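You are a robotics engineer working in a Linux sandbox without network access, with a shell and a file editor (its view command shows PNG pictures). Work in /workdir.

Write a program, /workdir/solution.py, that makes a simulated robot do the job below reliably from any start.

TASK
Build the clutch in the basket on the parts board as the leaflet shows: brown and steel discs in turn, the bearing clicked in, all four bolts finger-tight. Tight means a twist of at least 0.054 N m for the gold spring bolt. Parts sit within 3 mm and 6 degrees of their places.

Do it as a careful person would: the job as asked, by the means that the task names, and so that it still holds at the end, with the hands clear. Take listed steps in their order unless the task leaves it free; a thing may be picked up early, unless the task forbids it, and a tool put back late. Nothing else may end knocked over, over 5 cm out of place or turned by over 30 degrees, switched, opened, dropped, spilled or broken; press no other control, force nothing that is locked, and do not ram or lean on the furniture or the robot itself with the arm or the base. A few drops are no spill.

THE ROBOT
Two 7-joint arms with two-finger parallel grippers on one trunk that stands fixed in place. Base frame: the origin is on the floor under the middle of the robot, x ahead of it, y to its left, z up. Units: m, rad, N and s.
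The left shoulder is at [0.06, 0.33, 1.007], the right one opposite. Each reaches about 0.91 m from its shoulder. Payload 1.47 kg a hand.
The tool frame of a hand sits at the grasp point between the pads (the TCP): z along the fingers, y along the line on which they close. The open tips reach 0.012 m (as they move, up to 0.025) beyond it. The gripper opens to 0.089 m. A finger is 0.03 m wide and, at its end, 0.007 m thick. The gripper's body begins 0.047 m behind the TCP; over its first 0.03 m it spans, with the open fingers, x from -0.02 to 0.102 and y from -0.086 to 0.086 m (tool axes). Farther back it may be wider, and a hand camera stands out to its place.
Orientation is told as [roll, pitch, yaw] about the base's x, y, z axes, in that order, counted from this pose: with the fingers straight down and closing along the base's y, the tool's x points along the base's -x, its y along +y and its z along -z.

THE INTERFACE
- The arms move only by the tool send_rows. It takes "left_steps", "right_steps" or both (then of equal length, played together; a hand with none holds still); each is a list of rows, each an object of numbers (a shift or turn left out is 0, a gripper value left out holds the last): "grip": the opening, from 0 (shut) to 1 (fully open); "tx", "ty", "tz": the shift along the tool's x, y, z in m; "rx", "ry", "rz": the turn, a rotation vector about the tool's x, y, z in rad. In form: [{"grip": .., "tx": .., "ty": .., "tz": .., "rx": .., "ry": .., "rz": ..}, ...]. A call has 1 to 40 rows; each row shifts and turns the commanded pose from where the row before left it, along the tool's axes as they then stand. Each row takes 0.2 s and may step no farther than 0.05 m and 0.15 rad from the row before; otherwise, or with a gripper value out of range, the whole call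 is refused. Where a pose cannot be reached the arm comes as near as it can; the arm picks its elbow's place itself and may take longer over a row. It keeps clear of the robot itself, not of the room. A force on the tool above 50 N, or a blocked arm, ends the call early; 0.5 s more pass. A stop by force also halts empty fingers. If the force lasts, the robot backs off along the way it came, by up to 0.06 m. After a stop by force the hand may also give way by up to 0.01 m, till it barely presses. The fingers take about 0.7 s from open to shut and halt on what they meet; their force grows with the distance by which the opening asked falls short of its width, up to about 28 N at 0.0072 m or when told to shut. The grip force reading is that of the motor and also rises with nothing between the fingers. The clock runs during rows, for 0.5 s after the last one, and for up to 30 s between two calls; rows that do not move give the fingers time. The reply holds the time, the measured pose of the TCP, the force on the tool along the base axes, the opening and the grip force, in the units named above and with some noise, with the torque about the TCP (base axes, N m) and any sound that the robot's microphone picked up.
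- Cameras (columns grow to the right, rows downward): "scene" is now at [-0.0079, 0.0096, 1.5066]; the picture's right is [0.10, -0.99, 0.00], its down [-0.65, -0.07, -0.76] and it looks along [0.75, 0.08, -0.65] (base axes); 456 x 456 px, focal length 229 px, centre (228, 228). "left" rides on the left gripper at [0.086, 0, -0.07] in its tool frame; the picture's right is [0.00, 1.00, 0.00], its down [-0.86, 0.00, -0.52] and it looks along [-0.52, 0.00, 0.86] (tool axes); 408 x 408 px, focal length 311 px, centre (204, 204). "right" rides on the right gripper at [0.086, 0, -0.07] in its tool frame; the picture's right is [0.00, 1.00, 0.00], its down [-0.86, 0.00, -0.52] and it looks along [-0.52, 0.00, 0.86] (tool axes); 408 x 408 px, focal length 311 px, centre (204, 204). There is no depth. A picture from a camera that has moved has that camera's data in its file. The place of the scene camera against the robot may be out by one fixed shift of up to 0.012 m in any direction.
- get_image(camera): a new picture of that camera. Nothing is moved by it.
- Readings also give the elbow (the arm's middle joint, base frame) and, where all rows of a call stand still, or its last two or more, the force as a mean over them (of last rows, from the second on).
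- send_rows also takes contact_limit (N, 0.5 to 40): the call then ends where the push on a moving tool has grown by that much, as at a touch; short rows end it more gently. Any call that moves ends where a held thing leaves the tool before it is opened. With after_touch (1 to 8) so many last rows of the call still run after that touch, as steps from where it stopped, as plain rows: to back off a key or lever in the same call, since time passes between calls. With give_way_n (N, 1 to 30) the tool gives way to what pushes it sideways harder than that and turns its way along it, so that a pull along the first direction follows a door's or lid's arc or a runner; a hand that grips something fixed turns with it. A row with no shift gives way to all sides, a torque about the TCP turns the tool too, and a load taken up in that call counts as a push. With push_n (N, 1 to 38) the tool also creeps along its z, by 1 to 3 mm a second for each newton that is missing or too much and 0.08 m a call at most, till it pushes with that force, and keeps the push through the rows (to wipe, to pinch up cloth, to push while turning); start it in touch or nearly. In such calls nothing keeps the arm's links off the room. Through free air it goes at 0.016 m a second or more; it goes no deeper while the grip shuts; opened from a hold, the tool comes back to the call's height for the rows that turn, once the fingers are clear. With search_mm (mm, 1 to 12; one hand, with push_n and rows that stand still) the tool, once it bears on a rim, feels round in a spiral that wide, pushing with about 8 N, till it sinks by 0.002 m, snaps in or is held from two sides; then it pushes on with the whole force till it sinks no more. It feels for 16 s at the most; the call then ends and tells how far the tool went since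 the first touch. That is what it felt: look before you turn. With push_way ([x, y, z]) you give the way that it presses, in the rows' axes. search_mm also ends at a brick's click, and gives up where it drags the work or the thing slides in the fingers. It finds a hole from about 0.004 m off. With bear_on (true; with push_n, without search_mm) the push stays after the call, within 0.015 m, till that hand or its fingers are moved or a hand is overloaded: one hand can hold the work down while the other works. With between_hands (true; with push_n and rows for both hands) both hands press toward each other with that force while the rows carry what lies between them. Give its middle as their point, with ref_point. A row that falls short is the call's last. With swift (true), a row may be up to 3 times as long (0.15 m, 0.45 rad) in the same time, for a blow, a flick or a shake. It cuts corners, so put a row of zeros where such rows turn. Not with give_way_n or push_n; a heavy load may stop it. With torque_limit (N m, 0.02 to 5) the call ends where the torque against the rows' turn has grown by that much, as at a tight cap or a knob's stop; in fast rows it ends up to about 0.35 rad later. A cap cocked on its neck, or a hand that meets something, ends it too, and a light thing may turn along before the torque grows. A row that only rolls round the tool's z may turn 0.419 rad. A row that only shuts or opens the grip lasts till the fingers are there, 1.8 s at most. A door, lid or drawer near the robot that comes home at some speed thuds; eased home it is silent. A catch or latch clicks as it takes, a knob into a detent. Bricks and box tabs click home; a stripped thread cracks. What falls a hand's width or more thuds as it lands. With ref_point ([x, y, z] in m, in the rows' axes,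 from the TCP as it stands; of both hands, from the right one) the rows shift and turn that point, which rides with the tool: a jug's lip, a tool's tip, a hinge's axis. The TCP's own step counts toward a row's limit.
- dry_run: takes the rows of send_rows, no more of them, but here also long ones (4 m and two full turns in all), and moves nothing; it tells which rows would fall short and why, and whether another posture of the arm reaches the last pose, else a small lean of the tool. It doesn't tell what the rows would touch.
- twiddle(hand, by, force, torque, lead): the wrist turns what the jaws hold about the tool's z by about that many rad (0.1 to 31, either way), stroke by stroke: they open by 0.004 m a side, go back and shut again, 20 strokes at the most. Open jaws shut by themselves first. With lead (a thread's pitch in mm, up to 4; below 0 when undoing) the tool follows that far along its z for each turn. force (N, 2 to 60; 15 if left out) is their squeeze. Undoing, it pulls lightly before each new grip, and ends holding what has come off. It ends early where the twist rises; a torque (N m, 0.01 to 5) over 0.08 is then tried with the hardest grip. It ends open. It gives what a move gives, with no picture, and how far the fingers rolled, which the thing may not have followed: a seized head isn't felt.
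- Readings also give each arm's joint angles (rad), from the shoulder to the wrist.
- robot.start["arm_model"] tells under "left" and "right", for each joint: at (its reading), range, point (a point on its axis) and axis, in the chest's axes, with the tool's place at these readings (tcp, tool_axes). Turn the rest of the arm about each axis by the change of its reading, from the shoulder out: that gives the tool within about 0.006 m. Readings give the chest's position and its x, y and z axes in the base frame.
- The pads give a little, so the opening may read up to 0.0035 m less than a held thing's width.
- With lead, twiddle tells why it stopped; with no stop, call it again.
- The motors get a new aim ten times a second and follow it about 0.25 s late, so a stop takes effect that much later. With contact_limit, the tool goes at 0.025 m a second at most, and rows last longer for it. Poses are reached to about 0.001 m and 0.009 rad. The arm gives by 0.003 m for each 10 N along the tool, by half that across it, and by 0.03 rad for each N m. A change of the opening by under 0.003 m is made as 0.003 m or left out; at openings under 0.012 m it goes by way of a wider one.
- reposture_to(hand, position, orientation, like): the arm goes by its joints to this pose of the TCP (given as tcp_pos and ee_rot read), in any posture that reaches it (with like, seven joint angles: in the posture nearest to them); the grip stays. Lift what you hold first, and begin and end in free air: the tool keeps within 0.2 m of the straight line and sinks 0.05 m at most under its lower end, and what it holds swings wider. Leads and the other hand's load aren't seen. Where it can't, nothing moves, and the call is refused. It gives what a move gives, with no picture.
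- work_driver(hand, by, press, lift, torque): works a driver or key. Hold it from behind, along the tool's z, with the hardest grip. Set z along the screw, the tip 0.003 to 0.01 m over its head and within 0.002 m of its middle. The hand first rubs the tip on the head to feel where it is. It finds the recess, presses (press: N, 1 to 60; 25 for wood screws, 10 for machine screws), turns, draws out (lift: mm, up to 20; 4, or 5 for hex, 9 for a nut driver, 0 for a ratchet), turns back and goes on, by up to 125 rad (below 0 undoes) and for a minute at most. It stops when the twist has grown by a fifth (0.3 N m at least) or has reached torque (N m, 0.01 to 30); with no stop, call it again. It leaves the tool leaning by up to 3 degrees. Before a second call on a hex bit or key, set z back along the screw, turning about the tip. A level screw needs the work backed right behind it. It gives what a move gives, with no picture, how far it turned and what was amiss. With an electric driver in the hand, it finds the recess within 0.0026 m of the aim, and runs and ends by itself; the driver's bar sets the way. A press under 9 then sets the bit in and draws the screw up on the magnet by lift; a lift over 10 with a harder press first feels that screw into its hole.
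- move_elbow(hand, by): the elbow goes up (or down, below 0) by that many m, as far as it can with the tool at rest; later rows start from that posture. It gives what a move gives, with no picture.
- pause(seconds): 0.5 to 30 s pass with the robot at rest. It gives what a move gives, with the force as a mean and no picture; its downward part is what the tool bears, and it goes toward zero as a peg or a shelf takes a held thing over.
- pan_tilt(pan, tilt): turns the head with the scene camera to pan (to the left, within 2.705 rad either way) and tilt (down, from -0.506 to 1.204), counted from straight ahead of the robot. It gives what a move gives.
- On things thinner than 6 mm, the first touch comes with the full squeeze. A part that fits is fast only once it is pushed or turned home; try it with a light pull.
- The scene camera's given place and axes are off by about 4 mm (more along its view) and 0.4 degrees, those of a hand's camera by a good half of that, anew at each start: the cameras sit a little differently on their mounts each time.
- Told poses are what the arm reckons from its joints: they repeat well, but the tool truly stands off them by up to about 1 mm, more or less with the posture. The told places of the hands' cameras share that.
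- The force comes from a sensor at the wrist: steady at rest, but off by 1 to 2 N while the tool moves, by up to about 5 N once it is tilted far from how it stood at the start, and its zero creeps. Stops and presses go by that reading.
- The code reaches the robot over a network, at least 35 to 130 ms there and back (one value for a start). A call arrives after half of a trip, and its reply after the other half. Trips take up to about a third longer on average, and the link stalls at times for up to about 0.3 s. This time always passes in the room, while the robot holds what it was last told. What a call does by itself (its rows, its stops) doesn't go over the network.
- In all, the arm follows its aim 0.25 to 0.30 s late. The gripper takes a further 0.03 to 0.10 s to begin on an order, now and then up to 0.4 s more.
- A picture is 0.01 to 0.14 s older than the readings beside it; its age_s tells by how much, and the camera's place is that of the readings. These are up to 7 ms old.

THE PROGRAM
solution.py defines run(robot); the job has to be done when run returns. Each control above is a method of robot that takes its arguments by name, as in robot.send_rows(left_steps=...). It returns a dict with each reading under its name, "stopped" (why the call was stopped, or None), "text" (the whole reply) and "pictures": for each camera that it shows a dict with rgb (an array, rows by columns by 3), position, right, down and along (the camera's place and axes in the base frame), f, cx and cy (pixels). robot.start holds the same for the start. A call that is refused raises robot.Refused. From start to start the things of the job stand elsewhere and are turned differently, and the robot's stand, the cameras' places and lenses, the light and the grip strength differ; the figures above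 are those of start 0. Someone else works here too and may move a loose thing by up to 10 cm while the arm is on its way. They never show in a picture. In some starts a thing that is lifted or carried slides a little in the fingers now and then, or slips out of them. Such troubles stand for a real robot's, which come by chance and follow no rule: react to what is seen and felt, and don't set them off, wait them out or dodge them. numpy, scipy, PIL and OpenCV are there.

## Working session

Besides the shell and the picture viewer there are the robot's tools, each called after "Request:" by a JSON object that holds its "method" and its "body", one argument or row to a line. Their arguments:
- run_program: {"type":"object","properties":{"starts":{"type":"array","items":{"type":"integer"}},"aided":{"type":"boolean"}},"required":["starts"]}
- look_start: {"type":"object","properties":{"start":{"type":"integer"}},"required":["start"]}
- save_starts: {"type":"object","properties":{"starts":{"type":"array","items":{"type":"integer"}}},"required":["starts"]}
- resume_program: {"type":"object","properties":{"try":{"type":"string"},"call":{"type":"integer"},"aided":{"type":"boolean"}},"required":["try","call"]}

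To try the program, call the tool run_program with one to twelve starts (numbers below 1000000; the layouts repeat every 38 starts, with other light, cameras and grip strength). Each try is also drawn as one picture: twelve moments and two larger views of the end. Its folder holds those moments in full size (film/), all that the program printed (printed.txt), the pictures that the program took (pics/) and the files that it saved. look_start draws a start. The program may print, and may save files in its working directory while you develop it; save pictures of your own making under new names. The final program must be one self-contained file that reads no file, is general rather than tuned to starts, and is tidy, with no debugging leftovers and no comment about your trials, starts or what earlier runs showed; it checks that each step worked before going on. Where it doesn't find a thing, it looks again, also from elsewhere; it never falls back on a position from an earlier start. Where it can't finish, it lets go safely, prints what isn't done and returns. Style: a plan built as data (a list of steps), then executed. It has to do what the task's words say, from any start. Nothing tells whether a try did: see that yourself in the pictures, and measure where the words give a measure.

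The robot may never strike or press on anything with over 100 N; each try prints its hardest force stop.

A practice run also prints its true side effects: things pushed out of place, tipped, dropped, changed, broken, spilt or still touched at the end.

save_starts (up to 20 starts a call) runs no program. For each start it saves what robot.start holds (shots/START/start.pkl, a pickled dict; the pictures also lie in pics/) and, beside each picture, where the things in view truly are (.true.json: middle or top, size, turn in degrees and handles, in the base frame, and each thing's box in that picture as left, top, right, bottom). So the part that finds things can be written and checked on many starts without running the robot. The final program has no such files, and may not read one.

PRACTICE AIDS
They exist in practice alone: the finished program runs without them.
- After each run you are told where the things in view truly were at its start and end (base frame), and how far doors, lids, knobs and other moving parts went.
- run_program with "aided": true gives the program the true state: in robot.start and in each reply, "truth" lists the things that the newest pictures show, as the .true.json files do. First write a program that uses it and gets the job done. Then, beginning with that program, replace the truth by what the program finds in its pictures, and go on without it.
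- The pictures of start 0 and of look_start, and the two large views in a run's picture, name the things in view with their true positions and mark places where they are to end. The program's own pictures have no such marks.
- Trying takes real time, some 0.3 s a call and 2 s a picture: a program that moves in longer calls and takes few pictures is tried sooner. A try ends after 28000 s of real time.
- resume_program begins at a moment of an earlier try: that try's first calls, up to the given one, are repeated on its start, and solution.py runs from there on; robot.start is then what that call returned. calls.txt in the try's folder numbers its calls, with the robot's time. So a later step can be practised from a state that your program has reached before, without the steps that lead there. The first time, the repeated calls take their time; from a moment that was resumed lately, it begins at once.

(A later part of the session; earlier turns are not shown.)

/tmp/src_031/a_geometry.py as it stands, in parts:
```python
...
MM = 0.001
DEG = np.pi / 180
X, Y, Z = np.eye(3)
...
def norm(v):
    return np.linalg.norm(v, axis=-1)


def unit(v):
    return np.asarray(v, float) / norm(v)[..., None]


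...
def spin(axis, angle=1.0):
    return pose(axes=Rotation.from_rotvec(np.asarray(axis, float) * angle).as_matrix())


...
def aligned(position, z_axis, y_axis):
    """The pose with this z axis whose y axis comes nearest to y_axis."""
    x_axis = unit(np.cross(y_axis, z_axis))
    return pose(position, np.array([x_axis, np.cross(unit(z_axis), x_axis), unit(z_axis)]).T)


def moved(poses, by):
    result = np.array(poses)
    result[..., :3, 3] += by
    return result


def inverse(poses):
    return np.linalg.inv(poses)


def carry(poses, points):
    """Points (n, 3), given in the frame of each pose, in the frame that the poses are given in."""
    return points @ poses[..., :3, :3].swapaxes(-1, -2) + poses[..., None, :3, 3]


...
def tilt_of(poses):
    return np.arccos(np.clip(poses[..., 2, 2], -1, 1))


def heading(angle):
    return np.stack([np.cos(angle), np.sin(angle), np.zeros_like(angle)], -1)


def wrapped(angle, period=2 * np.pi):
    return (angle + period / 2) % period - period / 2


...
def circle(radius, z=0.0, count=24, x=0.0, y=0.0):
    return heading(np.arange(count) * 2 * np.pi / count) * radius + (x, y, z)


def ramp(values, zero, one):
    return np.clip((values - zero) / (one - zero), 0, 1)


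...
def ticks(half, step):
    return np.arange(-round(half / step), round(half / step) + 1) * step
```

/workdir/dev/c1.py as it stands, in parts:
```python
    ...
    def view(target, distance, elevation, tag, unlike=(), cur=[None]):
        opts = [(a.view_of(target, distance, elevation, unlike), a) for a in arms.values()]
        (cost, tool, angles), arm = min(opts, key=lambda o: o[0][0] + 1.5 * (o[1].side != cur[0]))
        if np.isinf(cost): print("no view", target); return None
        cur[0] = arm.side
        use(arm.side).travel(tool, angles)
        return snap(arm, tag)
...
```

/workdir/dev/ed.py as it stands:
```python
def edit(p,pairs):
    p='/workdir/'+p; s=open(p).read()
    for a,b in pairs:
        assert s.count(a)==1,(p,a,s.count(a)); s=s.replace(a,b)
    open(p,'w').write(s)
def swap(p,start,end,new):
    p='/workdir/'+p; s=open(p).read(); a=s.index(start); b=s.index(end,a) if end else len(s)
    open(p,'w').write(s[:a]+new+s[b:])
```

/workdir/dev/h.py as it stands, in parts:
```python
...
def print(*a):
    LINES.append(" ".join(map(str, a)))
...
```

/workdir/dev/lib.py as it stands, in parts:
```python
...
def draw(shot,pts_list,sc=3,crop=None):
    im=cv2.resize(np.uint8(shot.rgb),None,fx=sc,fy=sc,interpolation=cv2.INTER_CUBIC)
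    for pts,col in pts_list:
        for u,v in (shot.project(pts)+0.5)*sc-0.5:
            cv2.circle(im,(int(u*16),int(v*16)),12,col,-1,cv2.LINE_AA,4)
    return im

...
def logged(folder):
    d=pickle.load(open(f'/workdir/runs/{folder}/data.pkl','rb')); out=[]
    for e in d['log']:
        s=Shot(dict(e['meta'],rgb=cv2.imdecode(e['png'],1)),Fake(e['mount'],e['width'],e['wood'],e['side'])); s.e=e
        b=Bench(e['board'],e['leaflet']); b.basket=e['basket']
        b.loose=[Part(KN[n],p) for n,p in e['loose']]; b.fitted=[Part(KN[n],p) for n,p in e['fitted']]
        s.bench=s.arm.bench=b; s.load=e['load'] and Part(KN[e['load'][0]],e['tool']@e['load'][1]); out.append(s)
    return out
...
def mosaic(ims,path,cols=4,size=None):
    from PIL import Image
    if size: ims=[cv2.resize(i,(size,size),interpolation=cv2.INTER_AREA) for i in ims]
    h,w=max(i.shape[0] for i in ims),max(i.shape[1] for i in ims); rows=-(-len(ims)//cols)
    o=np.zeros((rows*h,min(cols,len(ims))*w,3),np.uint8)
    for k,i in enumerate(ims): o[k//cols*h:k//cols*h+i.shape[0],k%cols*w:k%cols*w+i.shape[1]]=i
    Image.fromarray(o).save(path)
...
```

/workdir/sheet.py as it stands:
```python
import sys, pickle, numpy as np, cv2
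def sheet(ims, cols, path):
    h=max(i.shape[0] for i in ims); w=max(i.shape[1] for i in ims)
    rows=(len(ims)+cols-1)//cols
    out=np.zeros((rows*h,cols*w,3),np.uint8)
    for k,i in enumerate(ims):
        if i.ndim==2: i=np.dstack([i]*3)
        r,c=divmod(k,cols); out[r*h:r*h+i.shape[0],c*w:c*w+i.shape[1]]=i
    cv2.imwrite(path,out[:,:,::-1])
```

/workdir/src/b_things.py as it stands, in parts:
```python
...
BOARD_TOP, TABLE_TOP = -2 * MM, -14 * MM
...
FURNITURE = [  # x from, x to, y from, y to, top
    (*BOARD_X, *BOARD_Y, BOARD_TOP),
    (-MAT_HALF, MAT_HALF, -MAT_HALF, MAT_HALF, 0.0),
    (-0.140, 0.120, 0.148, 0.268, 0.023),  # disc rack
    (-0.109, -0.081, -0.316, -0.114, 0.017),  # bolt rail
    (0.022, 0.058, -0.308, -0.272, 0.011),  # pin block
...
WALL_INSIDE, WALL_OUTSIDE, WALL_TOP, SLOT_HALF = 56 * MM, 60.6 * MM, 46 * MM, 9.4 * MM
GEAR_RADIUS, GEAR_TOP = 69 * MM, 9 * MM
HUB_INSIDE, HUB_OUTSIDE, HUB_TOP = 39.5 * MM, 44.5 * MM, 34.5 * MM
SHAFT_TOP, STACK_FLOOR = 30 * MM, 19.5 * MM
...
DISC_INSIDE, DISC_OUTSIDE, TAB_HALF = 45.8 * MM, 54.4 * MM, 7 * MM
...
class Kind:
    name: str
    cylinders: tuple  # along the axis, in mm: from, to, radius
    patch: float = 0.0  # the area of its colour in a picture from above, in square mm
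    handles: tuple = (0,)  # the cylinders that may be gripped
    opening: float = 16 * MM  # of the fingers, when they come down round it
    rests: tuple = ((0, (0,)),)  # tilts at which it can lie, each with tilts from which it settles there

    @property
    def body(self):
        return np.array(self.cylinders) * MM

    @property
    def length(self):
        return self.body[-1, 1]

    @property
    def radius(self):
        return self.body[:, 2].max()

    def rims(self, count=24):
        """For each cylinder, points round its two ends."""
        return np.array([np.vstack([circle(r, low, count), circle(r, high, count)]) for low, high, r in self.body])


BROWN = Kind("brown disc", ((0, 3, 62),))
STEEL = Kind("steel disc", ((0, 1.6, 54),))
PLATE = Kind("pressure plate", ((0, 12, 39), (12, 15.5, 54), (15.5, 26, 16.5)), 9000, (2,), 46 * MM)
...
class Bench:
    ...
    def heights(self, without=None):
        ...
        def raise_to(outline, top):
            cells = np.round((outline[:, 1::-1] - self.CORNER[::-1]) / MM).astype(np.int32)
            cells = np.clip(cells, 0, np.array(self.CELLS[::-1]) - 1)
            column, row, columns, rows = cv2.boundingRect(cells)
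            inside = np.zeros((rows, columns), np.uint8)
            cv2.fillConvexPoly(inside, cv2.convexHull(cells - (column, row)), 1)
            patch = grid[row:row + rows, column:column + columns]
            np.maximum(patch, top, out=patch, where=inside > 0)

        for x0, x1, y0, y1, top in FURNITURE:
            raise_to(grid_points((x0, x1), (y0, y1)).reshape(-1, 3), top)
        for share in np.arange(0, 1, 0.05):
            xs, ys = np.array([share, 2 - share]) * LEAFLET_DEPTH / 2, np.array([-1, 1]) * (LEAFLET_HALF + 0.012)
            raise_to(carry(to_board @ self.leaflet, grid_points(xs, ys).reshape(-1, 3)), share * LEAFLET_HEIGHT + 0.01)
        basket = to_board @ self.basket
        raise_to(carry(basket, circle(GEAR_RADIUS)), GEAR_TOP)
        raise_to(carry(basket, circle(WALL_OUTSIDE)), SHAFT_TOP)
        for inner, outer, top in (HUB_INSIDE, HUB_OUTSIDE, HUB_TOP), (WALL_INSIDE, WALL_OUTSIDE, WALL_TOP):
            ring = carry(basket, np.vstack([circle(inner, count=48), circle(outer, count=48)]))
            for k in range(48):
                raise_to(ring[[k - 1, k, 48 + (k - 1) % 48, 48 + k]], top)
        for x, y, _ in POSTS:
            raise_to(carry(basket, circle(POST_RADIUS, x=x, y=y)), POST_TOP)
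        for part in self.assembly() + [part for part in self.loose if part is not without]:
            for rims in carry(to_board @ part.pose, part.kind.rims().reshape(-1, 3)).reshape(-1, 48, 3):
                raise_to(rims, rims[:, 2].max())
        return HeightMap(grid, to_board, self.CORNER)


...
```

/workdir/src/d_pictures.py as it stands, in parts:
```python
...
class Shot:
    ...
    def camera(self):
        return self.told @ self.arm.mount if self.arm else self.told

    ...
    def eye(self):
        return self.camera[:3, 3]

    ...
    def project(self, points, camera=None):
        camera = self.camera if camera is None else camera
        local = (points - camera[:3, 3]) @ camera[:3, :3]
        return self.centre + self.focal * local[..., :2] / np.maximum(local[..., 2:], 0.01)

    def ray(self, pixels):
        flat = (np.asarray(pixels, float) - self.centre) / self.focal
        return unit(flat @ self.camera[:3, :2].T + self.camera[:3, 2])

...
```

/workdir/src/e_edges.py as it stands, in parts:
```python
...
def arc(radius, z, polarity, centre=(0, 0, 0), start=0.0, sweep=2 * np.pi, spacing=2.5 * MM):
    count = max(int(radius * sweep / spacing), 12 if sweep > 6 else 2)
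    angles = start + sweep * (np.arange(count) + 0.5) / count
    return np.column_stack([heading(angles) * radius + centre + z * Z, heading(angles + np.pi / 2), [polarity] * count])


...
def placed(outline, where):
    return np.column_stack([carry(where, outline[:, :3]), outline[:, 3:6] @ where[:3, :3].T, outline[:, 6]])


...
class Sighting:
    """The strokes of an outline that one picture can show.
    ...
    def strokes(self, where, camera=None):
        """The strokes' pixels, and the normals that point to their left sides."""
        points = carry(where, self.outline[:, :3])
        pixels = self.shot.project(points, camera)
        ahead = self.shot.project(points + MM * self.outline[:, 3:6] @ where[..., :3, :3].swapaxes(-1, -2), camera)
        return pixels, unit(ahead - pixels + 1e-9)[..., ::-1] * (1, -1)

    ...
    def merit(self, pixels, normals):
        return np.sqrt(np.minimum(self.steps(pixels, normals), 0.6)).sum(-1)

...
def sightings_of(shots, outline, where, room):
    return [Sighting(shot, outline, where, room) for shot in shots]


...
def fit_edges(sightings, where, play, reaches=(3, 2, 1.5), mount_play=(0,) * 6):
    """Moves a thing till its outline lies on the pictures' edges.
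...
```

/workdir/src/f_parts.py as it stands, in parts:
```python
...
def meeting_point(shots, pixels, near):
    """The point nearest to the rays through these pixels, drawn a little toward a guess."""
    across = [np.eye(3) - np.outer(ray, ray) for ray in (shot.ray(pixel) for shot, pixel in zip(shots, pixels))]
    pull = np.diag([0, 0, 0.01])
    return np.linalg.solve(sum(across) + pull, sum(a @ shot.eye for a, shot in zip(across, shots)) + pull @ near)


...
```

View /tmp/v.png

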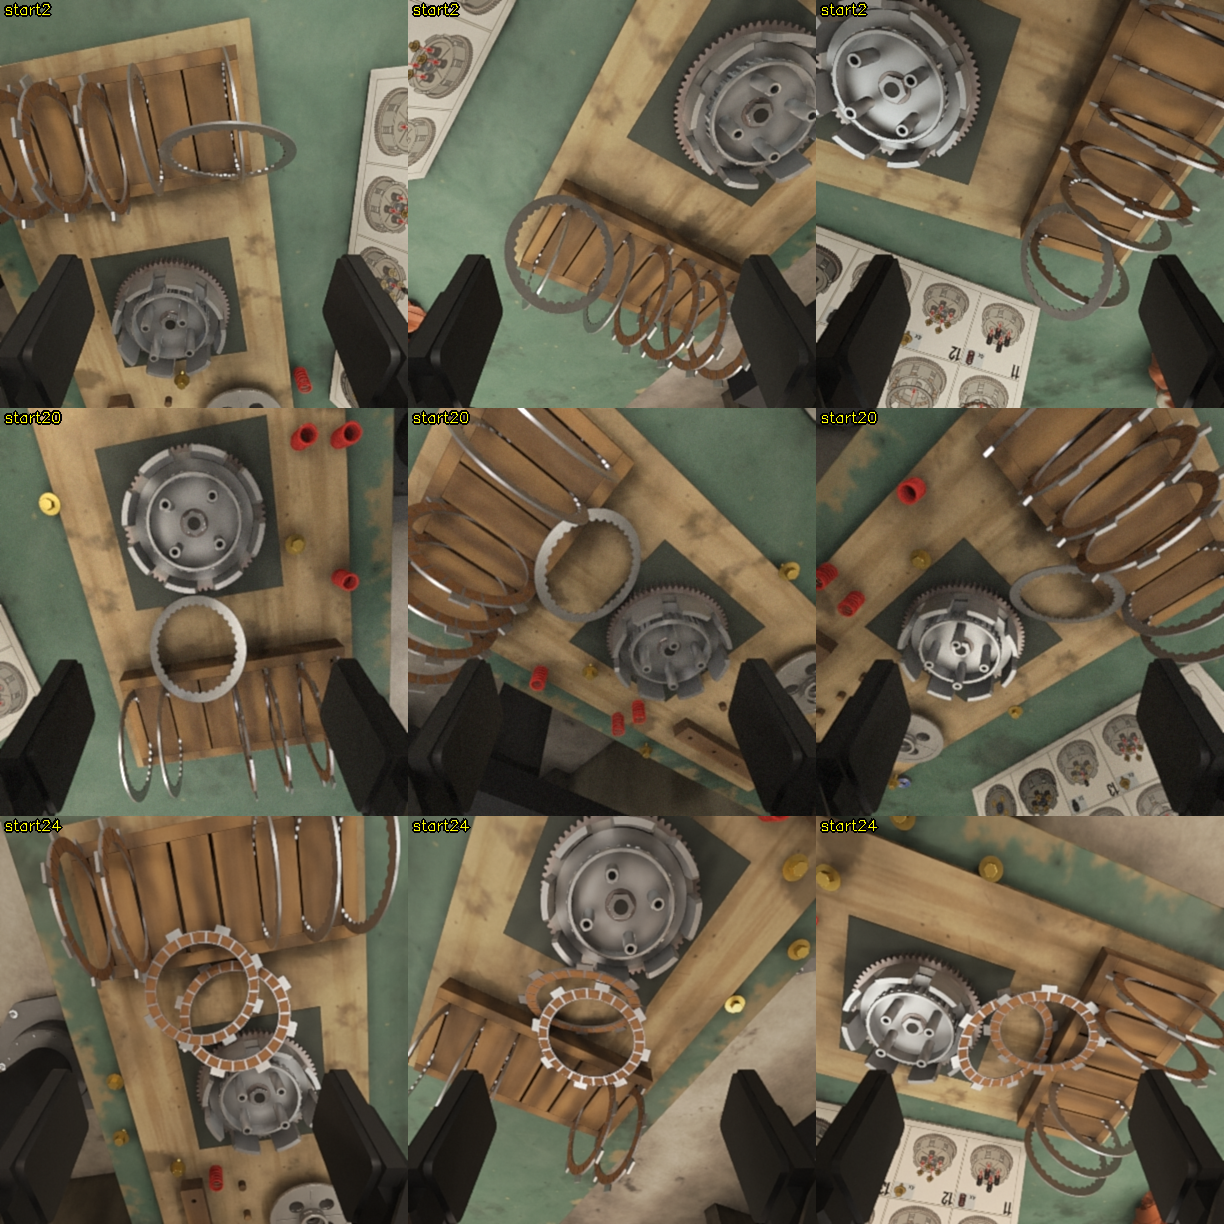

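```bash
cd /workdir && cat > /tmp/e.py <<'E'
exec(open('/workdir/dev/ed.py').read())
edit('src/b_things.py',[
('''    rests: tuple = ((0, (0,)),)  # tilts at which it can lie, each with tilts from which it settles there
''','''    rests: tuple = ((0, (0,)),)  # tilts at which it can lie, each with tilts from which it settles there
    hole: float = 0.0  # the inner radius, if it is a ring
'''),
('((0, 3, 62),))','((0, 3, 62),), hole=DISC_INSIDE)'),('((0, 1.6, 54),))','((0, 1.6, 54.2),), hole=DISC_INSIDE)'),
('''        for x0, x1, y0, y1, top in FURNITURE:
''','''        def raise_ring(where, inner, outer, top):
            rims = carry(where, np.array([circle(radius, z, 48) for radius in (inner, outer) for z in (0, top)]))
            for k in range(48):
                piece = rims[:, [k - 1, k]].reshape(-1, 3)
                raise_to(piece, piece[:, 2].max())

        for x0, x1, y0, y1, top in FURNITURE:
'''),
('''        raise_to(carry(basket, circle(GEAR_RADIUS)), GEAR_TOP)
        raise_to(carry(basket, circle(WALL_OUTSIDE)), SHAFT_TOP)
        for inner, outer, top in (HUB_INSIDE, HUB_OUTSIDE, HUB_TOP), (WALL_INSIDE, WALL_OUTSIDE, WALL_TOP):
            ring = carry(basket, np.vstack([circle(inner, count=48), circle(outer, count=48)]))
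            for k in range(48):
                raise_to(ring[[k - 1, k, 48 + (k - 1) % 48, 48 + k]], top)
''','''        for radius, top in (GEAR_RADIUS, GEAR_TOP), (WALL_OUTSIDE, STACK_FLOOR), (HUB_OUTSIDE, SHAFT_TOP):
            raise_to(carry(basket, circle(radius)), top)
        raise_ring(basket, HUB_INSIDE, HUB_OUTSIDE, HUB_TOP)
        raise_ring(basket, WALL_INSIDE, WALL_OUTSIDE, WALL_TOP)
'''),
('''            for rims in carry(to_board @ part.pose, part.kind.rims().reshape(-1, 3)).reshape(-1, 48, 3):
                raise_to(rims, rims[:, 2].max())
''','''            if not part.kind.hole:
                for rims in carry(to_board @ part.pose, part.kind.rims()):
                    raise_to(rims, rims[:, 2].max())
            elif part.known:
                raise_ring(to_board @ part.pose, part.kind.hole, part.kind.radius, part.kind.length)
''')])
open('/workdir/src/f_rings.py','w').write('''

# --------------------------------------------------------------------------- finding a disc that has gone astray

RING_EDGES = [arc(radius, 0, 0, spacing=3 * MM) for radius in (DISC_OUTSIDE, DISC_INSIDE + 0.7 * MM)]
RING_OUTLINE = np.vstack(RING_EDGES)


def edge_field(shot):
    """A picture's edges, at half size, as two layers: their strength along twice their direction."""
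    slopes = (cv2.Sobel(shot.layers, -1, 1, 0) + 1j * cv2.Sobel(shot.layers, -1, 0, 1)) / 8
    field = (slopes ** 2).sum(-1)
    field *= ramp(np.abs(field) ** 0.5, 0.01, 0.06) / (np.abs(field) + 1e-9) * shot.free
    return cv2.pyrDown(np.float32(np.dstack([field.real, field.imag])))


def ring_guesses(shot, nearest, farthest, count=8):
    """Poses of a disc's middle plane that would make it show as one of the ellipses in a picture."""
    field = np.pad(edge_field(shot), ((48, 48), (48, 48), (0, 0)))
    shapes, scores, choices = [], np.zeros(np.array(field.shape[:2]) - 96), 0
    for distance, squash in itertools.product(np.arange(nearest, farthest, 0.016), np.linspace(1, 0.25, 12)):
        for turn in np.linspace(0, np.pi, round(1 + 26 * (1 - squash)), endpoint=False):
            outline = placed(RING_OUTLINE, spin(Z, turn) @ spin(X, np.arccos(squash)))
            cells = np.round(48 + outline[:, 1::-1] * shot.focal / distance / 2).astype(int)
            across = 2 * np.arctan2(outline[:, 3], -outline[:, 4])
            template = np.zeros((97, 97, 2), np.float32)
            np.add.at(template, tuple(cells.T), heading(across)[:, :2] * norm(outline[:, 3:5])[:, None] ** 0.5)
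            score = cv2.matchTemplate(field, template, cv2.TM_CCORR)
            choices, scores = np.where(score > scores, len(shapes), choices), np.maximum(score, scores)
            shapes.append((distance, np.arccos(squash), turn))
    for _ in range(count):
        row, column = np.unravel_index(scores.argmax(), scores.shape)
        cv2.circle(scores, (int(column), int(row)), 6, 0, -1)
        (distance, slant, turn), ray = shapes[choices[row, column]], shot.ray((2 * column, 2 * row))
        facing = aligned(shot.eye + ray * distance / (ray @ shot.camera[:3, 2]) ** 1.5, ray, shot.camera[:3, 1])
        yield from (facing @ spin(Z, turn) @ spin(X, side * slant) for side in (-1, 1))


def fit_ring(shots, where, play, reaches):
    """Fits a disc's middle plane to the pictures; also gives how much of its fainter edge is seen."""
    where = fit_edges(sightings_of(shots, RING_OUTLINE, where, None), where, (play,) * 5 + (0,), reaches)[0]
    merits = [[s.merit(*s.strokes(where)) / len(edge) for s in sightings_of(shots, edge, where, None)] for edge in RING_EDGES]
    return where, np.mean(merits, 1).min()


def find_rings(shots, near):
    """Poses of the middle planes of what may be discs near a point, each with its likelihood."""
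    found = []
    for shot in shots:
        distance = norm(near - shot.eye)
        for guess in ring_guesses(shot, max(distance - 0.09, 0.19), distance + 0.08):
            where = fit_ring([shot], guess, 10, (4, 2))[0]
            sightings = sightings_of(shots, RING_OUTLINE, where, None)
            slid = np.array([moved(where, unit(where[:3, 3] - shot.eye) * by) for by in ticks(12 * MM, 2 * MM)])
            where = slid[np.argmax(sum(s.merit(*s.strokes(slid)) for s in sightings))]
            found.append(fit_ring(shots, where, 5, (4, 3, 2)))
    return sorted(found, key=lambda ring: -ring[1])
''')
E
python /tmp/e.py; cat > dev/r1.py <<'E'
exec(open('/workdir/dev/lib.py').read())
def cases():
    for f in sorted(glob.glob('/workdir/runs/03[23]_start*')):
        S=logged(f.split('/')[-1])
        for name in dict.fromkeys(s.e['step'] for s in S):
            V=[s for s in S if s.e['step']==name and s.e['tag'].startswith('look<attempt')]
            if len(V)==3: yield f.split('/')[-1],name,V
if len(sys.argv)>1:
  for k,(f,name,V) in enumerate(cases()):
    if k%2!=int(sys.argv[1]): continue
    b=V[0].bench; near=meeting_point(V,[s.centre for s in V],b.board[:3,3]); t=time.time()
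    T=[x for s in V for x in s.e['truth'] if 'disc' in x['name']]
    out=[];seen=[]
    for w,m in find_rings(V,near):
        if any(norm(w[:3,3]-p.middle)<0.012 for p in b.loose if p.kind.hole) or any(norm(w[:3,3]-p)<0.006 for p in seen): continue
        seen.append(w[:3,3]); d=[norm(np.array(x['centre'])-w[:3,3]) for x in T]; x=T[int(np.argmin(d))]; ti=tilt_of(w)/DEG
        c=carry(inverse(b.board),w[None,:3,3])[0]/MM
        out.append('%.2f:'%m+('%s e%.1f t%d/%d'%(x['name'][0],min(d)/MM,min(ti,180-ti),min(x['tilt'],180-x['tilt'])) if min(d)<0.01 else 'X(%d,%d,%d)t%d'%(*c,min(ti,180-ti))))
    print(f[9:],name[0]+name[-1],' | '.join(out[:4]),'%ds'%(time.time()-t),flush=True)
E
export OMP_NUM_THREADS=1; (python dev/r1.py 0 > /tmp/p0.txt 2>&1 & python dev/r1.py 1 > /tmp/p1.txt 2>&1; wait); sort /tmp/p0.txt /tmp/p1.txt | cut -c1-150
```

```text
10 b1 0.29:X(110,188,24)t64 | 0.27:X(-25,169,-30)t84 | 0.26:X(-62,239,-19)t67 | 0.26:X(-132,169,-10)t68 32s
12 b1 0.33:X(-9,199,66)t87 | 0.30:X(-30,244,13)t83 | 0.28:X(-30,259,-11)t71 | 0.28:X(18,264,-6)t83 35s
16 b1 0.29:b e8.4 t87/89 | 0.27:X(-69,187,-23)t63 | 0.26:X(-69,213,-26)t63 | 0.26:X(-25,230,24)t89 33s
16 b2 0.29:b e8.1 t88/90 | 0.28:X(-101,217,-13)t64 | 0.27:X(46,216,-16)t62 | 0.26:X(47,204,-20)t62 36s
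16 s1 0.30:b e5.6 t88/90 | 0.28:b e9.3 t89/90 | 0.27:X(115,244,-19)t68 | 0.27:X(26,215,70)t87 29s
16 s2 0.30:b e2.8 t87/90 | 0.29:s e4.3 t87/90 | 0.26:X(12,170,17)t86 | 0.26:X(6,190,30)t88 38s
2 b1 0.30:X(-68,215,-29)t64 | 0.26:X(82,199,-20)t63 | 0.26:X(-72,228,44)t61 | 0.26:X(-68,179,-29)t65 36s
2 b2 0.29:X(-45,200,68)t86 | 0.28:X(-104,176,-24)t65 | 0.26:X(-102,165,-17)t66 | 0.26:X(-62,168,-25)t72 30s
2 s1 0.29:X(-34,195,14)t88 | 0.28:X(-73,245,-9)t85 | 0.28:X(115,247,-8)t69 | 0.27:b e5.3 t87/87 36s
2 s2 0.28:X(62,233,-7)t85 | 0.27:X(-24,198,24)t89 | 0.26:X(-81,201,-14)t88 | 0.26:b e9.9 t88/87 31s
20 b1 0.27:X(-9,206,66)t87 | 0.26:X(-57,243,10)t87 | 0.26:X(-66,248,-19)t68 | 0.26:X(-100,236,16)t88 33s
20 b2 0.34:b e5.5 t87/90 | 0.27:X(115,238,7)t65 | 0.26:X(-18,260,-1)t83 | 0.26:X(-74,261,-5)t84 35s
20 s1 0.32:X(-38,232,-175)t80 | 0.30:X(0,-14,19)t3 | 0.28:X(-36,208,-61)t87 | 0.28:X(-10,-9,28)t40 34s
20 s2 0.29:s e0.4 t32/31 | 0.26:X(39,229,-21)t71 | 0.26:X(-34,216,-6)t89 | 0.25:X(80,169,-25)t70 39s
24 b1 0.27:X(-41,173,78)t84 | 0.25:X(-69,254,-105)t68 | 0.25:X(43,-10,-37)t60 | 0.25:X(-64,239,23)t88 36s
24 b2 0.27:X(-107,217,-30)t59 | 0.26:X(-10,13,-62)t12 | 0.26:X(-114,210,70)t85 | 0.26:X(-112,192,-70)t80 32s
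24 s1 0.27:X(-21,181,3)t85 | 0.27:X(115,236,-7)t66 | 0.26:X(-27,197,16)t86 | 0.26:X(123,193,13)t71 36s
24 s2 0.26:X(59,204,-3)t87 | 0.23:X(-8,222,-68)t70 | 0.23:X(117,196,-42)t80 | 0.22:X(114,208,-20)t71 31s
3 b1 0.31:b e6.9 t85/86 | 0.29:X(-27,249,-16)t73 | 0.29:X(-21,196,-19)t73 | 0.28:X(138,283,-84)t67 35s
7 b1 0.32:X(83,218,-21)t64 | 0.32:X(34,251,6)t75 | 0.31:X(84,203,-25)t64 | 0.28:X(2,264,-13)t77 37s
7 b2 0.33:X(-63,163,-24)t87 | 0.33:X(-45,217,63)t88 | 0.33:X(-63,174,-34)t86 | 0.32:X(-64,150,-19)t87 35s
7 s1 0.31:s e6.9 t87/89 | 0.30:X(8,148,-10)t70 | 0.29:X(7,159,-11)t71 | 0.28:X(-41,242,-24)t85 38s
7 s2 0.28:X(38,211,61)t59 | 0.28:X(50,250,-8)t66 | 0.27:X(41,236,11)t88 | 0.26:X(9,185,14)t85 36s
```

```bash
cd /workdir && cat > /tmp/m.py <<'E'
import sys; sys.argv=sys.argv[:1]
exec(open('/workdir/dev/r1.py').read())
ims=[]
for f,name,V in cases():
    if (f[9:],name) in (('20','steel disc 1'),('2','steel disc 2'),('24','brown disc 1')):
        s=V[0]; t=time.time(); G=list(ring_guesses(s,0.21,0.38,3)); print(time.time()-t)
        ims.append(draw(s,[(carry(g,circle(DISC_OUTSIDE,0,60)),c) for g,c in zip(G[::2],((255,0,0),(0,255,0),(0,0,255)))],1))
        F=edge_field(s); ims.append(cv2.cvtColor(cv2.resize(np.uint8(255*norm(F)),(408,408)),cv2.COLOR_GRAY2RGB))
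mosaic(ims[::2]+ims[1::2],'/tmp/v.png',3)
E
python /tmp/m.py
```

```text
11.26163911819458
11.066307783126831
10.800795555114746
```

View /tmp/v.png

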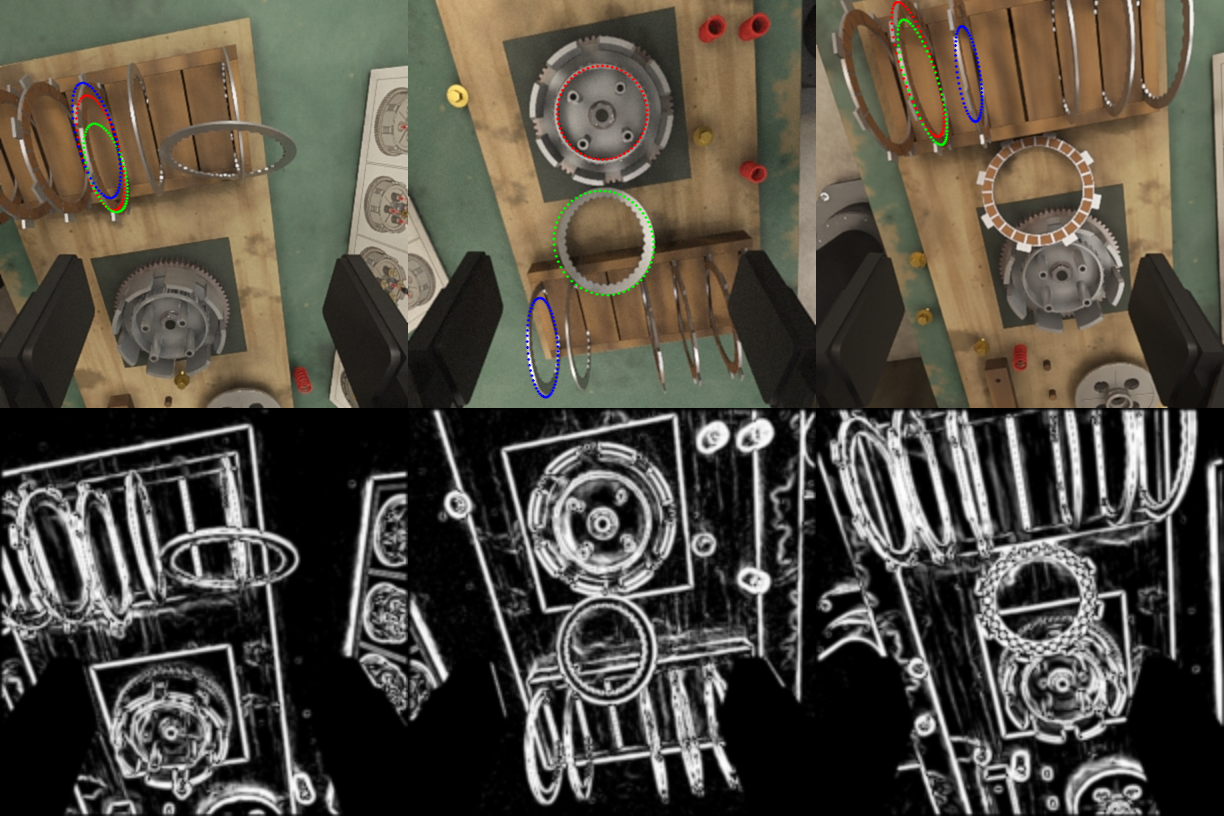

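```bash
cd /workdir && cat > src/f_rings.py <<'E'


# --------------------------------------------------------------------------- finding a disc that has gone astray

RING_OUTLINE = np.vstack([arc(radius, 0, 0, spacing=2.5 * MM) for radius in (DISC_OUTSIDE, DISC_INSIDE + 0.5 * MM)])


class EdgeWays:
    """A picture's edges, sorted by the direction in which they run, without those of known rings."""

    COUNT = 12

    def __init__(self, shot, rings):
        self.shot, free = shot, shot.free.copy()
        cv2.polylines(free, [np.int32(np.round(shot.project(ring))) for ring in rings], True, 0, 3)
        slopes = [cv2.Sobel(shot.layers * np.float32([1, 1.5, 1.5]), -1, *axis) for axis in ((1, 0), (0, 1))]
        edges = free * (cv2.Canny(*[np.int16(500 * slope) for slope in slopes], 60, 100, L2gradient=True) > 0)
        across = np.angle(((slopes[0] + 1j * slopes[1]) ** 2).sum(-1)) / 2
        ways = [np.float32(edges * ramp(np.abs(wrapped(across - k * np.pi / self.COUNT, np.pi)), 26 * DEG, 12 * DEG))
                for k in range(self.COUNT)]
        self.fine, self.coarse = ([self.above_clutter(cv2.dilate(way, np.ones((size, size)))) for way in ways] for size in (3, 5))

    @staticmethod
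    def above_clutter(way):
        return way - cv2.GaussianBlur(way, None, 9)

    def way_of(self, normals):
        return np.round(np.arctan2(normals[..., 1], normals[..., 0]) / np.pi * self.COUNT).astype(int) % self.COUNT

    def support(self, where):
        """The share of a ring's outline that lies on edges, and how open the ring looks."""
        pixels, normals = Sighting(self.shot, RING_OUTLINE, where, None).strokes(where)
        columns, rows = np.round(pixels).astype(int).T
        found = sum(self.fine[way][row, column] for way, row, column in zip(self.way_of(normals), rows, columns))
        return found / max(len(pixels), len(RING_OUTLINE) / 2), abs(where[:3, 2] @ unit(self.shot.eye - where[:3, 3]))

    def guesses(self, nearest, farthest, count=6):
        """Poses of a disc's middle plane that would make it show as one of the picture's ellipses."""
        shot, size = self.shot, len(self.coarse[0]) // 2
        halves = [np.pad(np.int16(100 * way[::2, ::2]), 50) for way in self.coarse]
        shapes, scores, choices = [], np.zeros((size, size), np.int16), np.zeros((size, size), int)
        for distance, squash in itertools.product(np.geomspace(nearest, farthest, 12), np.linspace(1, 0.4, 11)):
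            for turn in np.linspace(0, np.pi, round(1 + 45 * (1 - squash)), endpoint=False):
                outline = placed(RING_OUTLINE[::3], spin(Z, turn) @ spin(X, np.arccos(squash)))
                cells = np.round(50 + outline[:, :2] * shot.focal / distance / 2).astype(int)
                score = np.zeros_like(scores)
                for way, (column, row) in zip(self.way_of(outline[:, 4:2:-1] * (-1, 1)), cells):
                    score += halves[way][row:row + size, column:column + size]
                choices[score > scores] = len(shapes)
                scores = np.maximum(score, scores)
                shapes.append((distance, np.arccos(squash), turn))
        for _ in range(count):
            row, column = np.unravel_index(scores.argmax(), scores.shape)
            cv2.circle(scores, (int(column), int(row)), 4, 0, -1)
            (distance, slant, turn), ray = shapes[choices[row, column]], shot.ray((2 * column, 2 * row))
            facing = aligned(shot.eye + ray * distance / (ray @ shot.camera[:3, 2]) ** 2, ray, shot.camera[:3, 1])
            for side in -1, 1:
                yield fit_ring([shot], facing @ spin(Z, turn) @ spin(X, side * slant), 12)


def fit_ring(shots, where, play):
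    return fit_edges(sightings_of(shots, RING_OUTLINE, where, None), where, (play,) * 5 + (0,), (3, 2, 1.5))[0]


def find_rings(shots, near, bench, guesses=()):
    """Poses of the middle planes of what may be a stray disc near a point, each with its likelihood."""
    known = [carry(part.pose, circle(radius, count=48)) for part in bench.loose if part.kind.hole and part.known
             for radius in (DISC_INSIDE, DISC_OUTSIDE)]
    views, found = [EdgeWays(shot, known) for shot in shots], []

    def likelihood(where):
        supports, openness = np.transpose([view.support(where) for view in views])
        return supports @ openness / max(openness.sum(), 1)

    starts = [(where, view.shot) for view in views for distance in [norm(near - view.shot.eye)]
              for where in view.guesses(max(distance - 0.09, 0.19), distance + 0.08)]
    for where, shot in starts + [(where, shots[0]) for where in guesses]:
        where = max((moved(where, unit(where[:3, 3] - shot.eye) * by) for by in ticks(14 * MM, 2 * MM)), key=likelihood)
        where = fit_ring(shots, where, 5)
        found.append((where, likelihood(where)))
    return sorted(found, key=lambda ring: -ring[1])
E
sed -i 's/find_rings(V,near)/find_rings(V,near,b,[b.board@shift(RACK[{"b1":0,"b2":1,"s1":4,"s2":5}[name[0]+name[-1]]][1],RACK_Y,0.054)@spin(Y,90*DEG)])/' dev/r1.py
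export OMP_NUM_THREADS=1; (python dev/r1.py 0 > /tmp/p0.txt 2>&1 & python dev/r1.py 1 > /tmp/p1.txt 2>&1; wait); sort /tmp/p0.txt /tmp/p1.txt | cut -c1-150
```

```text
10 b1 0.14:X(5,13,53)t9 | 0.13:X(9,-16,31)t10 | 0.13:X(5,-5,37)t77 | 0.12:X(-63,253,-85)t52 8s
12 b1 0.23:b e4.0 t89/90 | 0.11:X(-106,256,-81)t54 | 0.11:X(-55,250,-62)t68 | 0.10:X(-6,68,-203)t66 9s
16 b1 0.20:b e9.1 t89/89 | 0.15:X(-74,-50,-235)t80 | 0.14:b e6.1 t88/89 | 0.12:X(-74,247,-109)t72 8s
16 b2 0.18:b e7.0 t89/90 | 0.16:X(-15,200,70)t83 | 0.13:X(0,-33,-17)t74 | 0.12:X(-17,37,-96)t73 9s
16 s1 0.25:b e8.8 t89/90 | 0.23:b e4.6 t86/90 | 0.20:s e1.5 t89/90 | 0.16:X(-8,153,-25)t87 8s
16 s2 0.31:s e0.8 t88/90 | 0.23:s e1.0 t89/90 | 0.15:X(115,154,1)t88 | 0.15:X(99,252,-102)t58 9s
2 b1 0.17:X(-7,210,64)t89 | 0.13:X(92,5,-68)t74 | 0.12:X(-73,-36,-236)t78 | 0.12:b e8.5 t89/87 9s
2 b2 0.23:b e0.8 t89/90 | 0.15:X(-288,205,-106)t45 | 0.14:X(-36,280,-121)t70 | 0.13:X(-133,252,-29)t52 9s
2 s1 0.24:s e0.4 t89/88 | 0.22:b e2.5 t86/87 | 0.17:b e9.5 t85/87 | 0.16:X(-10,152,-36)t85 9s
2 s2 0.41:s e1.9 t58/58 | 0.23:s e8.9 t38/58 | 0.18:X(6,242,23)t88 | 0.17:X(16,252,9)t87 10s
20 b1 0.22:b e7.0 t89/90 | 0.15:X(49,242,17)t83 | 0.13:X(52,199,9)t77 | 0.10:X(-23,186,25)t86 9s
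20 b2 0.37:s e1.2 t31/32 | 0.17:b e7.9 t89/90 | 0.13:X(-8,271,-22)t56 | 0.13:X(24,266,5)t84 8s
20 s1 0.18:s e3.4 t39/32 | 0.14:X(27,115,15)t36 | 0.13:X(-45,220,-74)t73 | 0.13:X(29,113,5)t88 8s
20 s2 0.35:s e0.4 t32/31 | 0.26:s e1.9 t89/90 | 0.18:X(18,122,17)t36 | 0.18:X(14,97,2)t30 9s
24 b1 0.32:b e2.0 t30/28 | 0.21:X(-12,91,17)t11 | 0.15:X(-13,99,10)t89 | 0.14:X(-13,123,-30)t87 8s
24 b2 0.31:b e1.6 t10/11 | 0.27:b e1.2 t31/29 | 0.17:X(-42,131,16)t69 | 0.15:X(-228,-5,-90)t81 8s
24 s1 0.29:s e2.1 t88/89 | 0.20:b e7.9 t31/28 | 0.19:X(-12,85,11)t67 | 0.19:X(-13,91,8)t34 8s
24 s2 0.30:s e0.6 t66/65 | 0.26:b e3.4 t18/11 | 0.23:X(-40,123,22)t37 | 0.20:X(-43,124,17)t24 8s
3 b1 0.25:b e3.2 t84/86 | 0.14:X(-85,206,11)t77 | 0.12:X(-48,198,7)t60 | 0.12:b e4.0 t89/86 9s
7 b1 0.15:X(99,225,-16)t44 | 0.14:b e9.0 t87/90 | 0.13:X(-9,209,66)t89 | 0.13:X(-22,-21,12)t35 7s
7 b2 0.20:X(0,16,55)t2 | 0.19:b e7.5 t89/90 | 0.15:X(-7,18,56)t68 | 0.15:X(-4,6,49)t3 8s
7 s1 0.28:s e1.0 t89/89 | 0.21:b e3.9 t88/90 | 0.13:X(19,217,-15)t85 | 0.11:X(96,191,0)t88 9s
7 s2 0.16:X(-17,199,-40)t85 | 0.13:X(139,252,21)t80 | 0.13:X(10,213,27)t47 | 0.13:X(-74,244,-33)t59 9s
```

```bash
cd /workdir && cat > /tmp/e.py <<'E'
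exec(open('/workdir/dev/ed.py').read())
swap('src/f_rings.py','        self.fine, self.coarse =','    @staticmethod','''        self.fine, self.coarse = (np.array([self.above_clutter(cv2.dilate(way, np.ones((size, size)))) for way in ways]) for size in (3, 5))

''')
swap('src/f_rings.py','    def support(','    def guesses','''    def support(self, poses, ways):
        """For each pose of a ring, the share of its outline that lies on edges, and how open it looks."""
        pixels, ahead = (self.shot.project(carry(poses, RING_OUTLINE[:, :3] + by * RING_OUTLINE[:, 3:6])) for by in (0, MM))
        columns, rows = np.moveaxis(np.round(pixels).astype(int).clip(0, ways.shape[1] - 1), -1, 0)
        found = ways[self.way_of((ahead - pixels)[..., ::-1] * (-1, 1)), rows, columns]
        return found.mean(1), np.abs((poses[:, :3, 2] * unit(self.shot.eye - poses[:, :3, 3])).sum(1))

''')
swap('src/f_rings.py','            for side in -1, 1:',None,'''            yield from (facing @ spin(Z, turn) @ spin(X, side * slant) for side in (-1, 1))


def find_rings(shots, near, bench, guesses=()):
    """Poses of the middle planes of what may be a stray disc near a point, each with its likelihood."""
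    known = [carry(part.pose, circle(radius, count=48)) for part in bench.loose if part.kind.hole and part.known
             for radius in (DISC_INSIDE, DISC_OUTSIDE)]
    known += [carry(bench.basket, circle(radius, top, 48)) for radius, top in
              ((HUB_INSIDE, HUB_TOP), (HUB_OUTSIDE, HUB_TOP), (WALL_INSIDE, WALL_TOP), (WALL_OUTSIDE, WALL_TOP))]
    views, random = [EdgeWays(shot, known) for shot in shots], np.random.default_rng(0)

    def likelihood(poses, views, fine=False):
        supports, openness = np.stack([view.support(poses, view.fine if fine else view.coarse) for view in views], 1)
        sunk = carry(poses, RING_OUTLINE[:, :3])[..., 2].min(1) < bench.board[2, 3] + TABLE_TOP - 12 * MM
        return (supports * openness).sum(0) / np.maximum(openness.sum(0), 0.3 * len(views)) - 0.2 * sunk

    def climb(where, views, spreads):
        for spread in spreads:
            changes = random.normal(size=(150, 2, 3)) * spread * np.arange(150)[:, None, None] ** 0.5 / 10
            turns = np.tile(np.eye(4), (150, 1, 1))
            turns[:, :3, :3] = Rotation.from_rotvec(changes[:, 1] * DEG).as_matrix()
            poses = moved(where @ turns, changes[:, 0] * MM)
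            where = poses[likelihood(poses, views, spread < 1.5).argmax()]
        return where

    starts = list(guesses)
    for view in views:
        distance = norm(near - view.shot.eye)
        for where in view.guesses(max(distance - 0.09, 0.19), distance + 0.08):
            where = climb(where, [view], (5, 3))
            slid = np.array([moved(where, unit(where[:3, 3] - view.shot.eye) * by) for by in ticks(20 * MM, 2 * MM)])
            starts.append(slid[likelihood(slid, views).argmax()])
    poses = np.array([climb(where, views, (4, 4, 3, 2, 1, 1)) for where in starts])
    return sorted(zip(poses, likelihood(poses, views, True)), key=lambda ring: -ring[1])
''')
E
python /tmp/e.py; export OMP_NUM_THREADS=1; (python dev/r1.py 0 > /tmp/p0.txt 2>&1 & python dev/r1.py 1 > /tmp/p1.txt 2>&1; wait); sort /tmp/p0.txt /tmp/p1.txt | cut -c1-150; cat > /tmp/m.py <<'E'
import sys; sys.argv=sys.argv[:1]
exec(open('/workdir/dev/r1.py').read())
ims=[]
for f,name,V in cases():
    if (f[9:],name) in (('7','steel disc 2'),('16','brown disc 1')): ims+=[draw(s,[],1) for s in V]
mosaic(ims,'/tmp/v.png',3)
E
python /tmp/m.py
```

```text
10 b1 0.21:X(3,57,41)t84 | 0.18:b e1.4 t86/90 | 0.13:X(68,218,53)t85 | 0.12:X(95,198,23)t52 11s
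12 b1 0.24:b e2.1 t88/90 | 0.14:X(-21,228,28)t86 | 0.12:X(-18,224,40)t64 | 0.07:X(105,235,14)t45 12s
16 b1 0.32:b e3.2 t89/89 | 0.12:X(-22,201,44)t82 | 0.08:b e8.8 t32/89 | 0.05:X(54,256,3)t27 12s
16 b2 0.34:b e0.6 t88/90 | 0.26:b e1.1 t89/90 | 0.16:X(-19,177,81)t71 | 0.14:X(-29,184,75)t67 12s
16 s1 0.39:b e1.4 t89/90 | 0.32:s e1.9 t89/90 | 0.15:X(11,202,28)t60 | 0.13:X(-29,189,47)t43 12s
16 s2 0.38:s e1.4 t89/90 | 0.36:s e2.1 t89/90 | 0.21:X(-31,216,30)t49 | 0.16:X(15,206,47)t49 12s
2 b1 0.33:b e1.1 t88/87 | 0.13:X(-117,84,30)t84 | 0.10:X(14,213,13)t35 | 0.09:X(-116,195,22)t39 10s
2 b2 0.30:b e6.0 t88/90 | 0.18:X(-22,219,84)t82 | 0.17:X(-63,234,23)t59 | 0.16:X(-58,231,29)t89 7s
2 s1 0.40:b e2.1 t88/87 | 0.30:s e2.1 t88/88 | 0.16:X(-23,186,33)t89 | 0.11:X(-29,185,35)t43 11s
2 s2 0.50:s e0.7 t59/58 | 0.40:s e1.3 t89/88 | 0.27:s e7.1 t57/58 | 0.25:X(-25,225,38)t86 8s
20 b1 0.30:b e1.7 t89/90 | 0.26:b e7.3 t89/90 | 0.21:X(20,220,37)t80 | 0.14:X(-96,235,31)t81 6s
20 b2 0.42:s e1.0 t32/32 | 0.24:b e2.9 t83/87 | 0.22:b e2.9 t88/90 | 0.14:X(-1,224,36)t87 6s
20 s1 0.44:s e0.5 t33/32 | 0.20:X(17,127,16)t35 | 0.14:X(28,190,59)t84 | -0.01:X(-46,217,-72)t72 6s
20 s2 0.44:s e0.9 t32/31 | 0.34:b e2.3 t88/87 | 0.31:s e1.6 t89/90 | 0.22:X(17,107,15)t30 6s
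24 b1 0.35:b e2.3 t28/28 | 0.14:X(-9,93,36)t76 | 0.12:X(-112,188,20)t35 | 0.12:X(-17,206,55)t78 6s
24 b2 0.36:b e1.4 t13/11 | 0.26:b e7.4 t78/11 | 0.22:b e6.9 t67/11 | 0.13:X(-56,210,63)t78 5s
24 s1 0.36:s e1.4 t89/89 | 0.31:b e1.2 t27/28 | 0.22:X(-9,90,17)t27 | 0.16:X(13,196,40)t58 5s
24 s2 0.41:s e1.3 t65/65 | 0.36:b e0.8 t11/11 | 0.32:s e1.2 t88/88 | 0.25:b e7.5 t37/11 5s
3 b1 0.37:b e1.8 t84/86 | 0.17:X(0,181,87)t86 | 0.16:X(-80,208,28)t77 | 0.16:X(-86,210,23)t51 5s
7 b1 0.27:b e3.5 t85/90 | 0.15:X(85,204,18)t54 | 0.11:X(3,207,68)t31 | 0.06:X(-107,216,62)t49 5s
7 b2 0.25:s e4.9 t88/90 | 0.23:b e1.3 t87/90 | 0.21:b e4.4 t88/90 | 0.16:X(6,224,67)t68 5s
7 s1 0.36:b e3.1 t89/90 | 0.33:s e1.6 t86/89 | 0.17:b e8.3 t51/90 | 0.15:X(89,191,26)t49 5s
7 s2 0.29:s e0.8 t89/89 | 0.17:X(28,208,31)t59 | 0.15:X(8,213,31)t44 | 0.13:X(116,220,41)t89 5s
```

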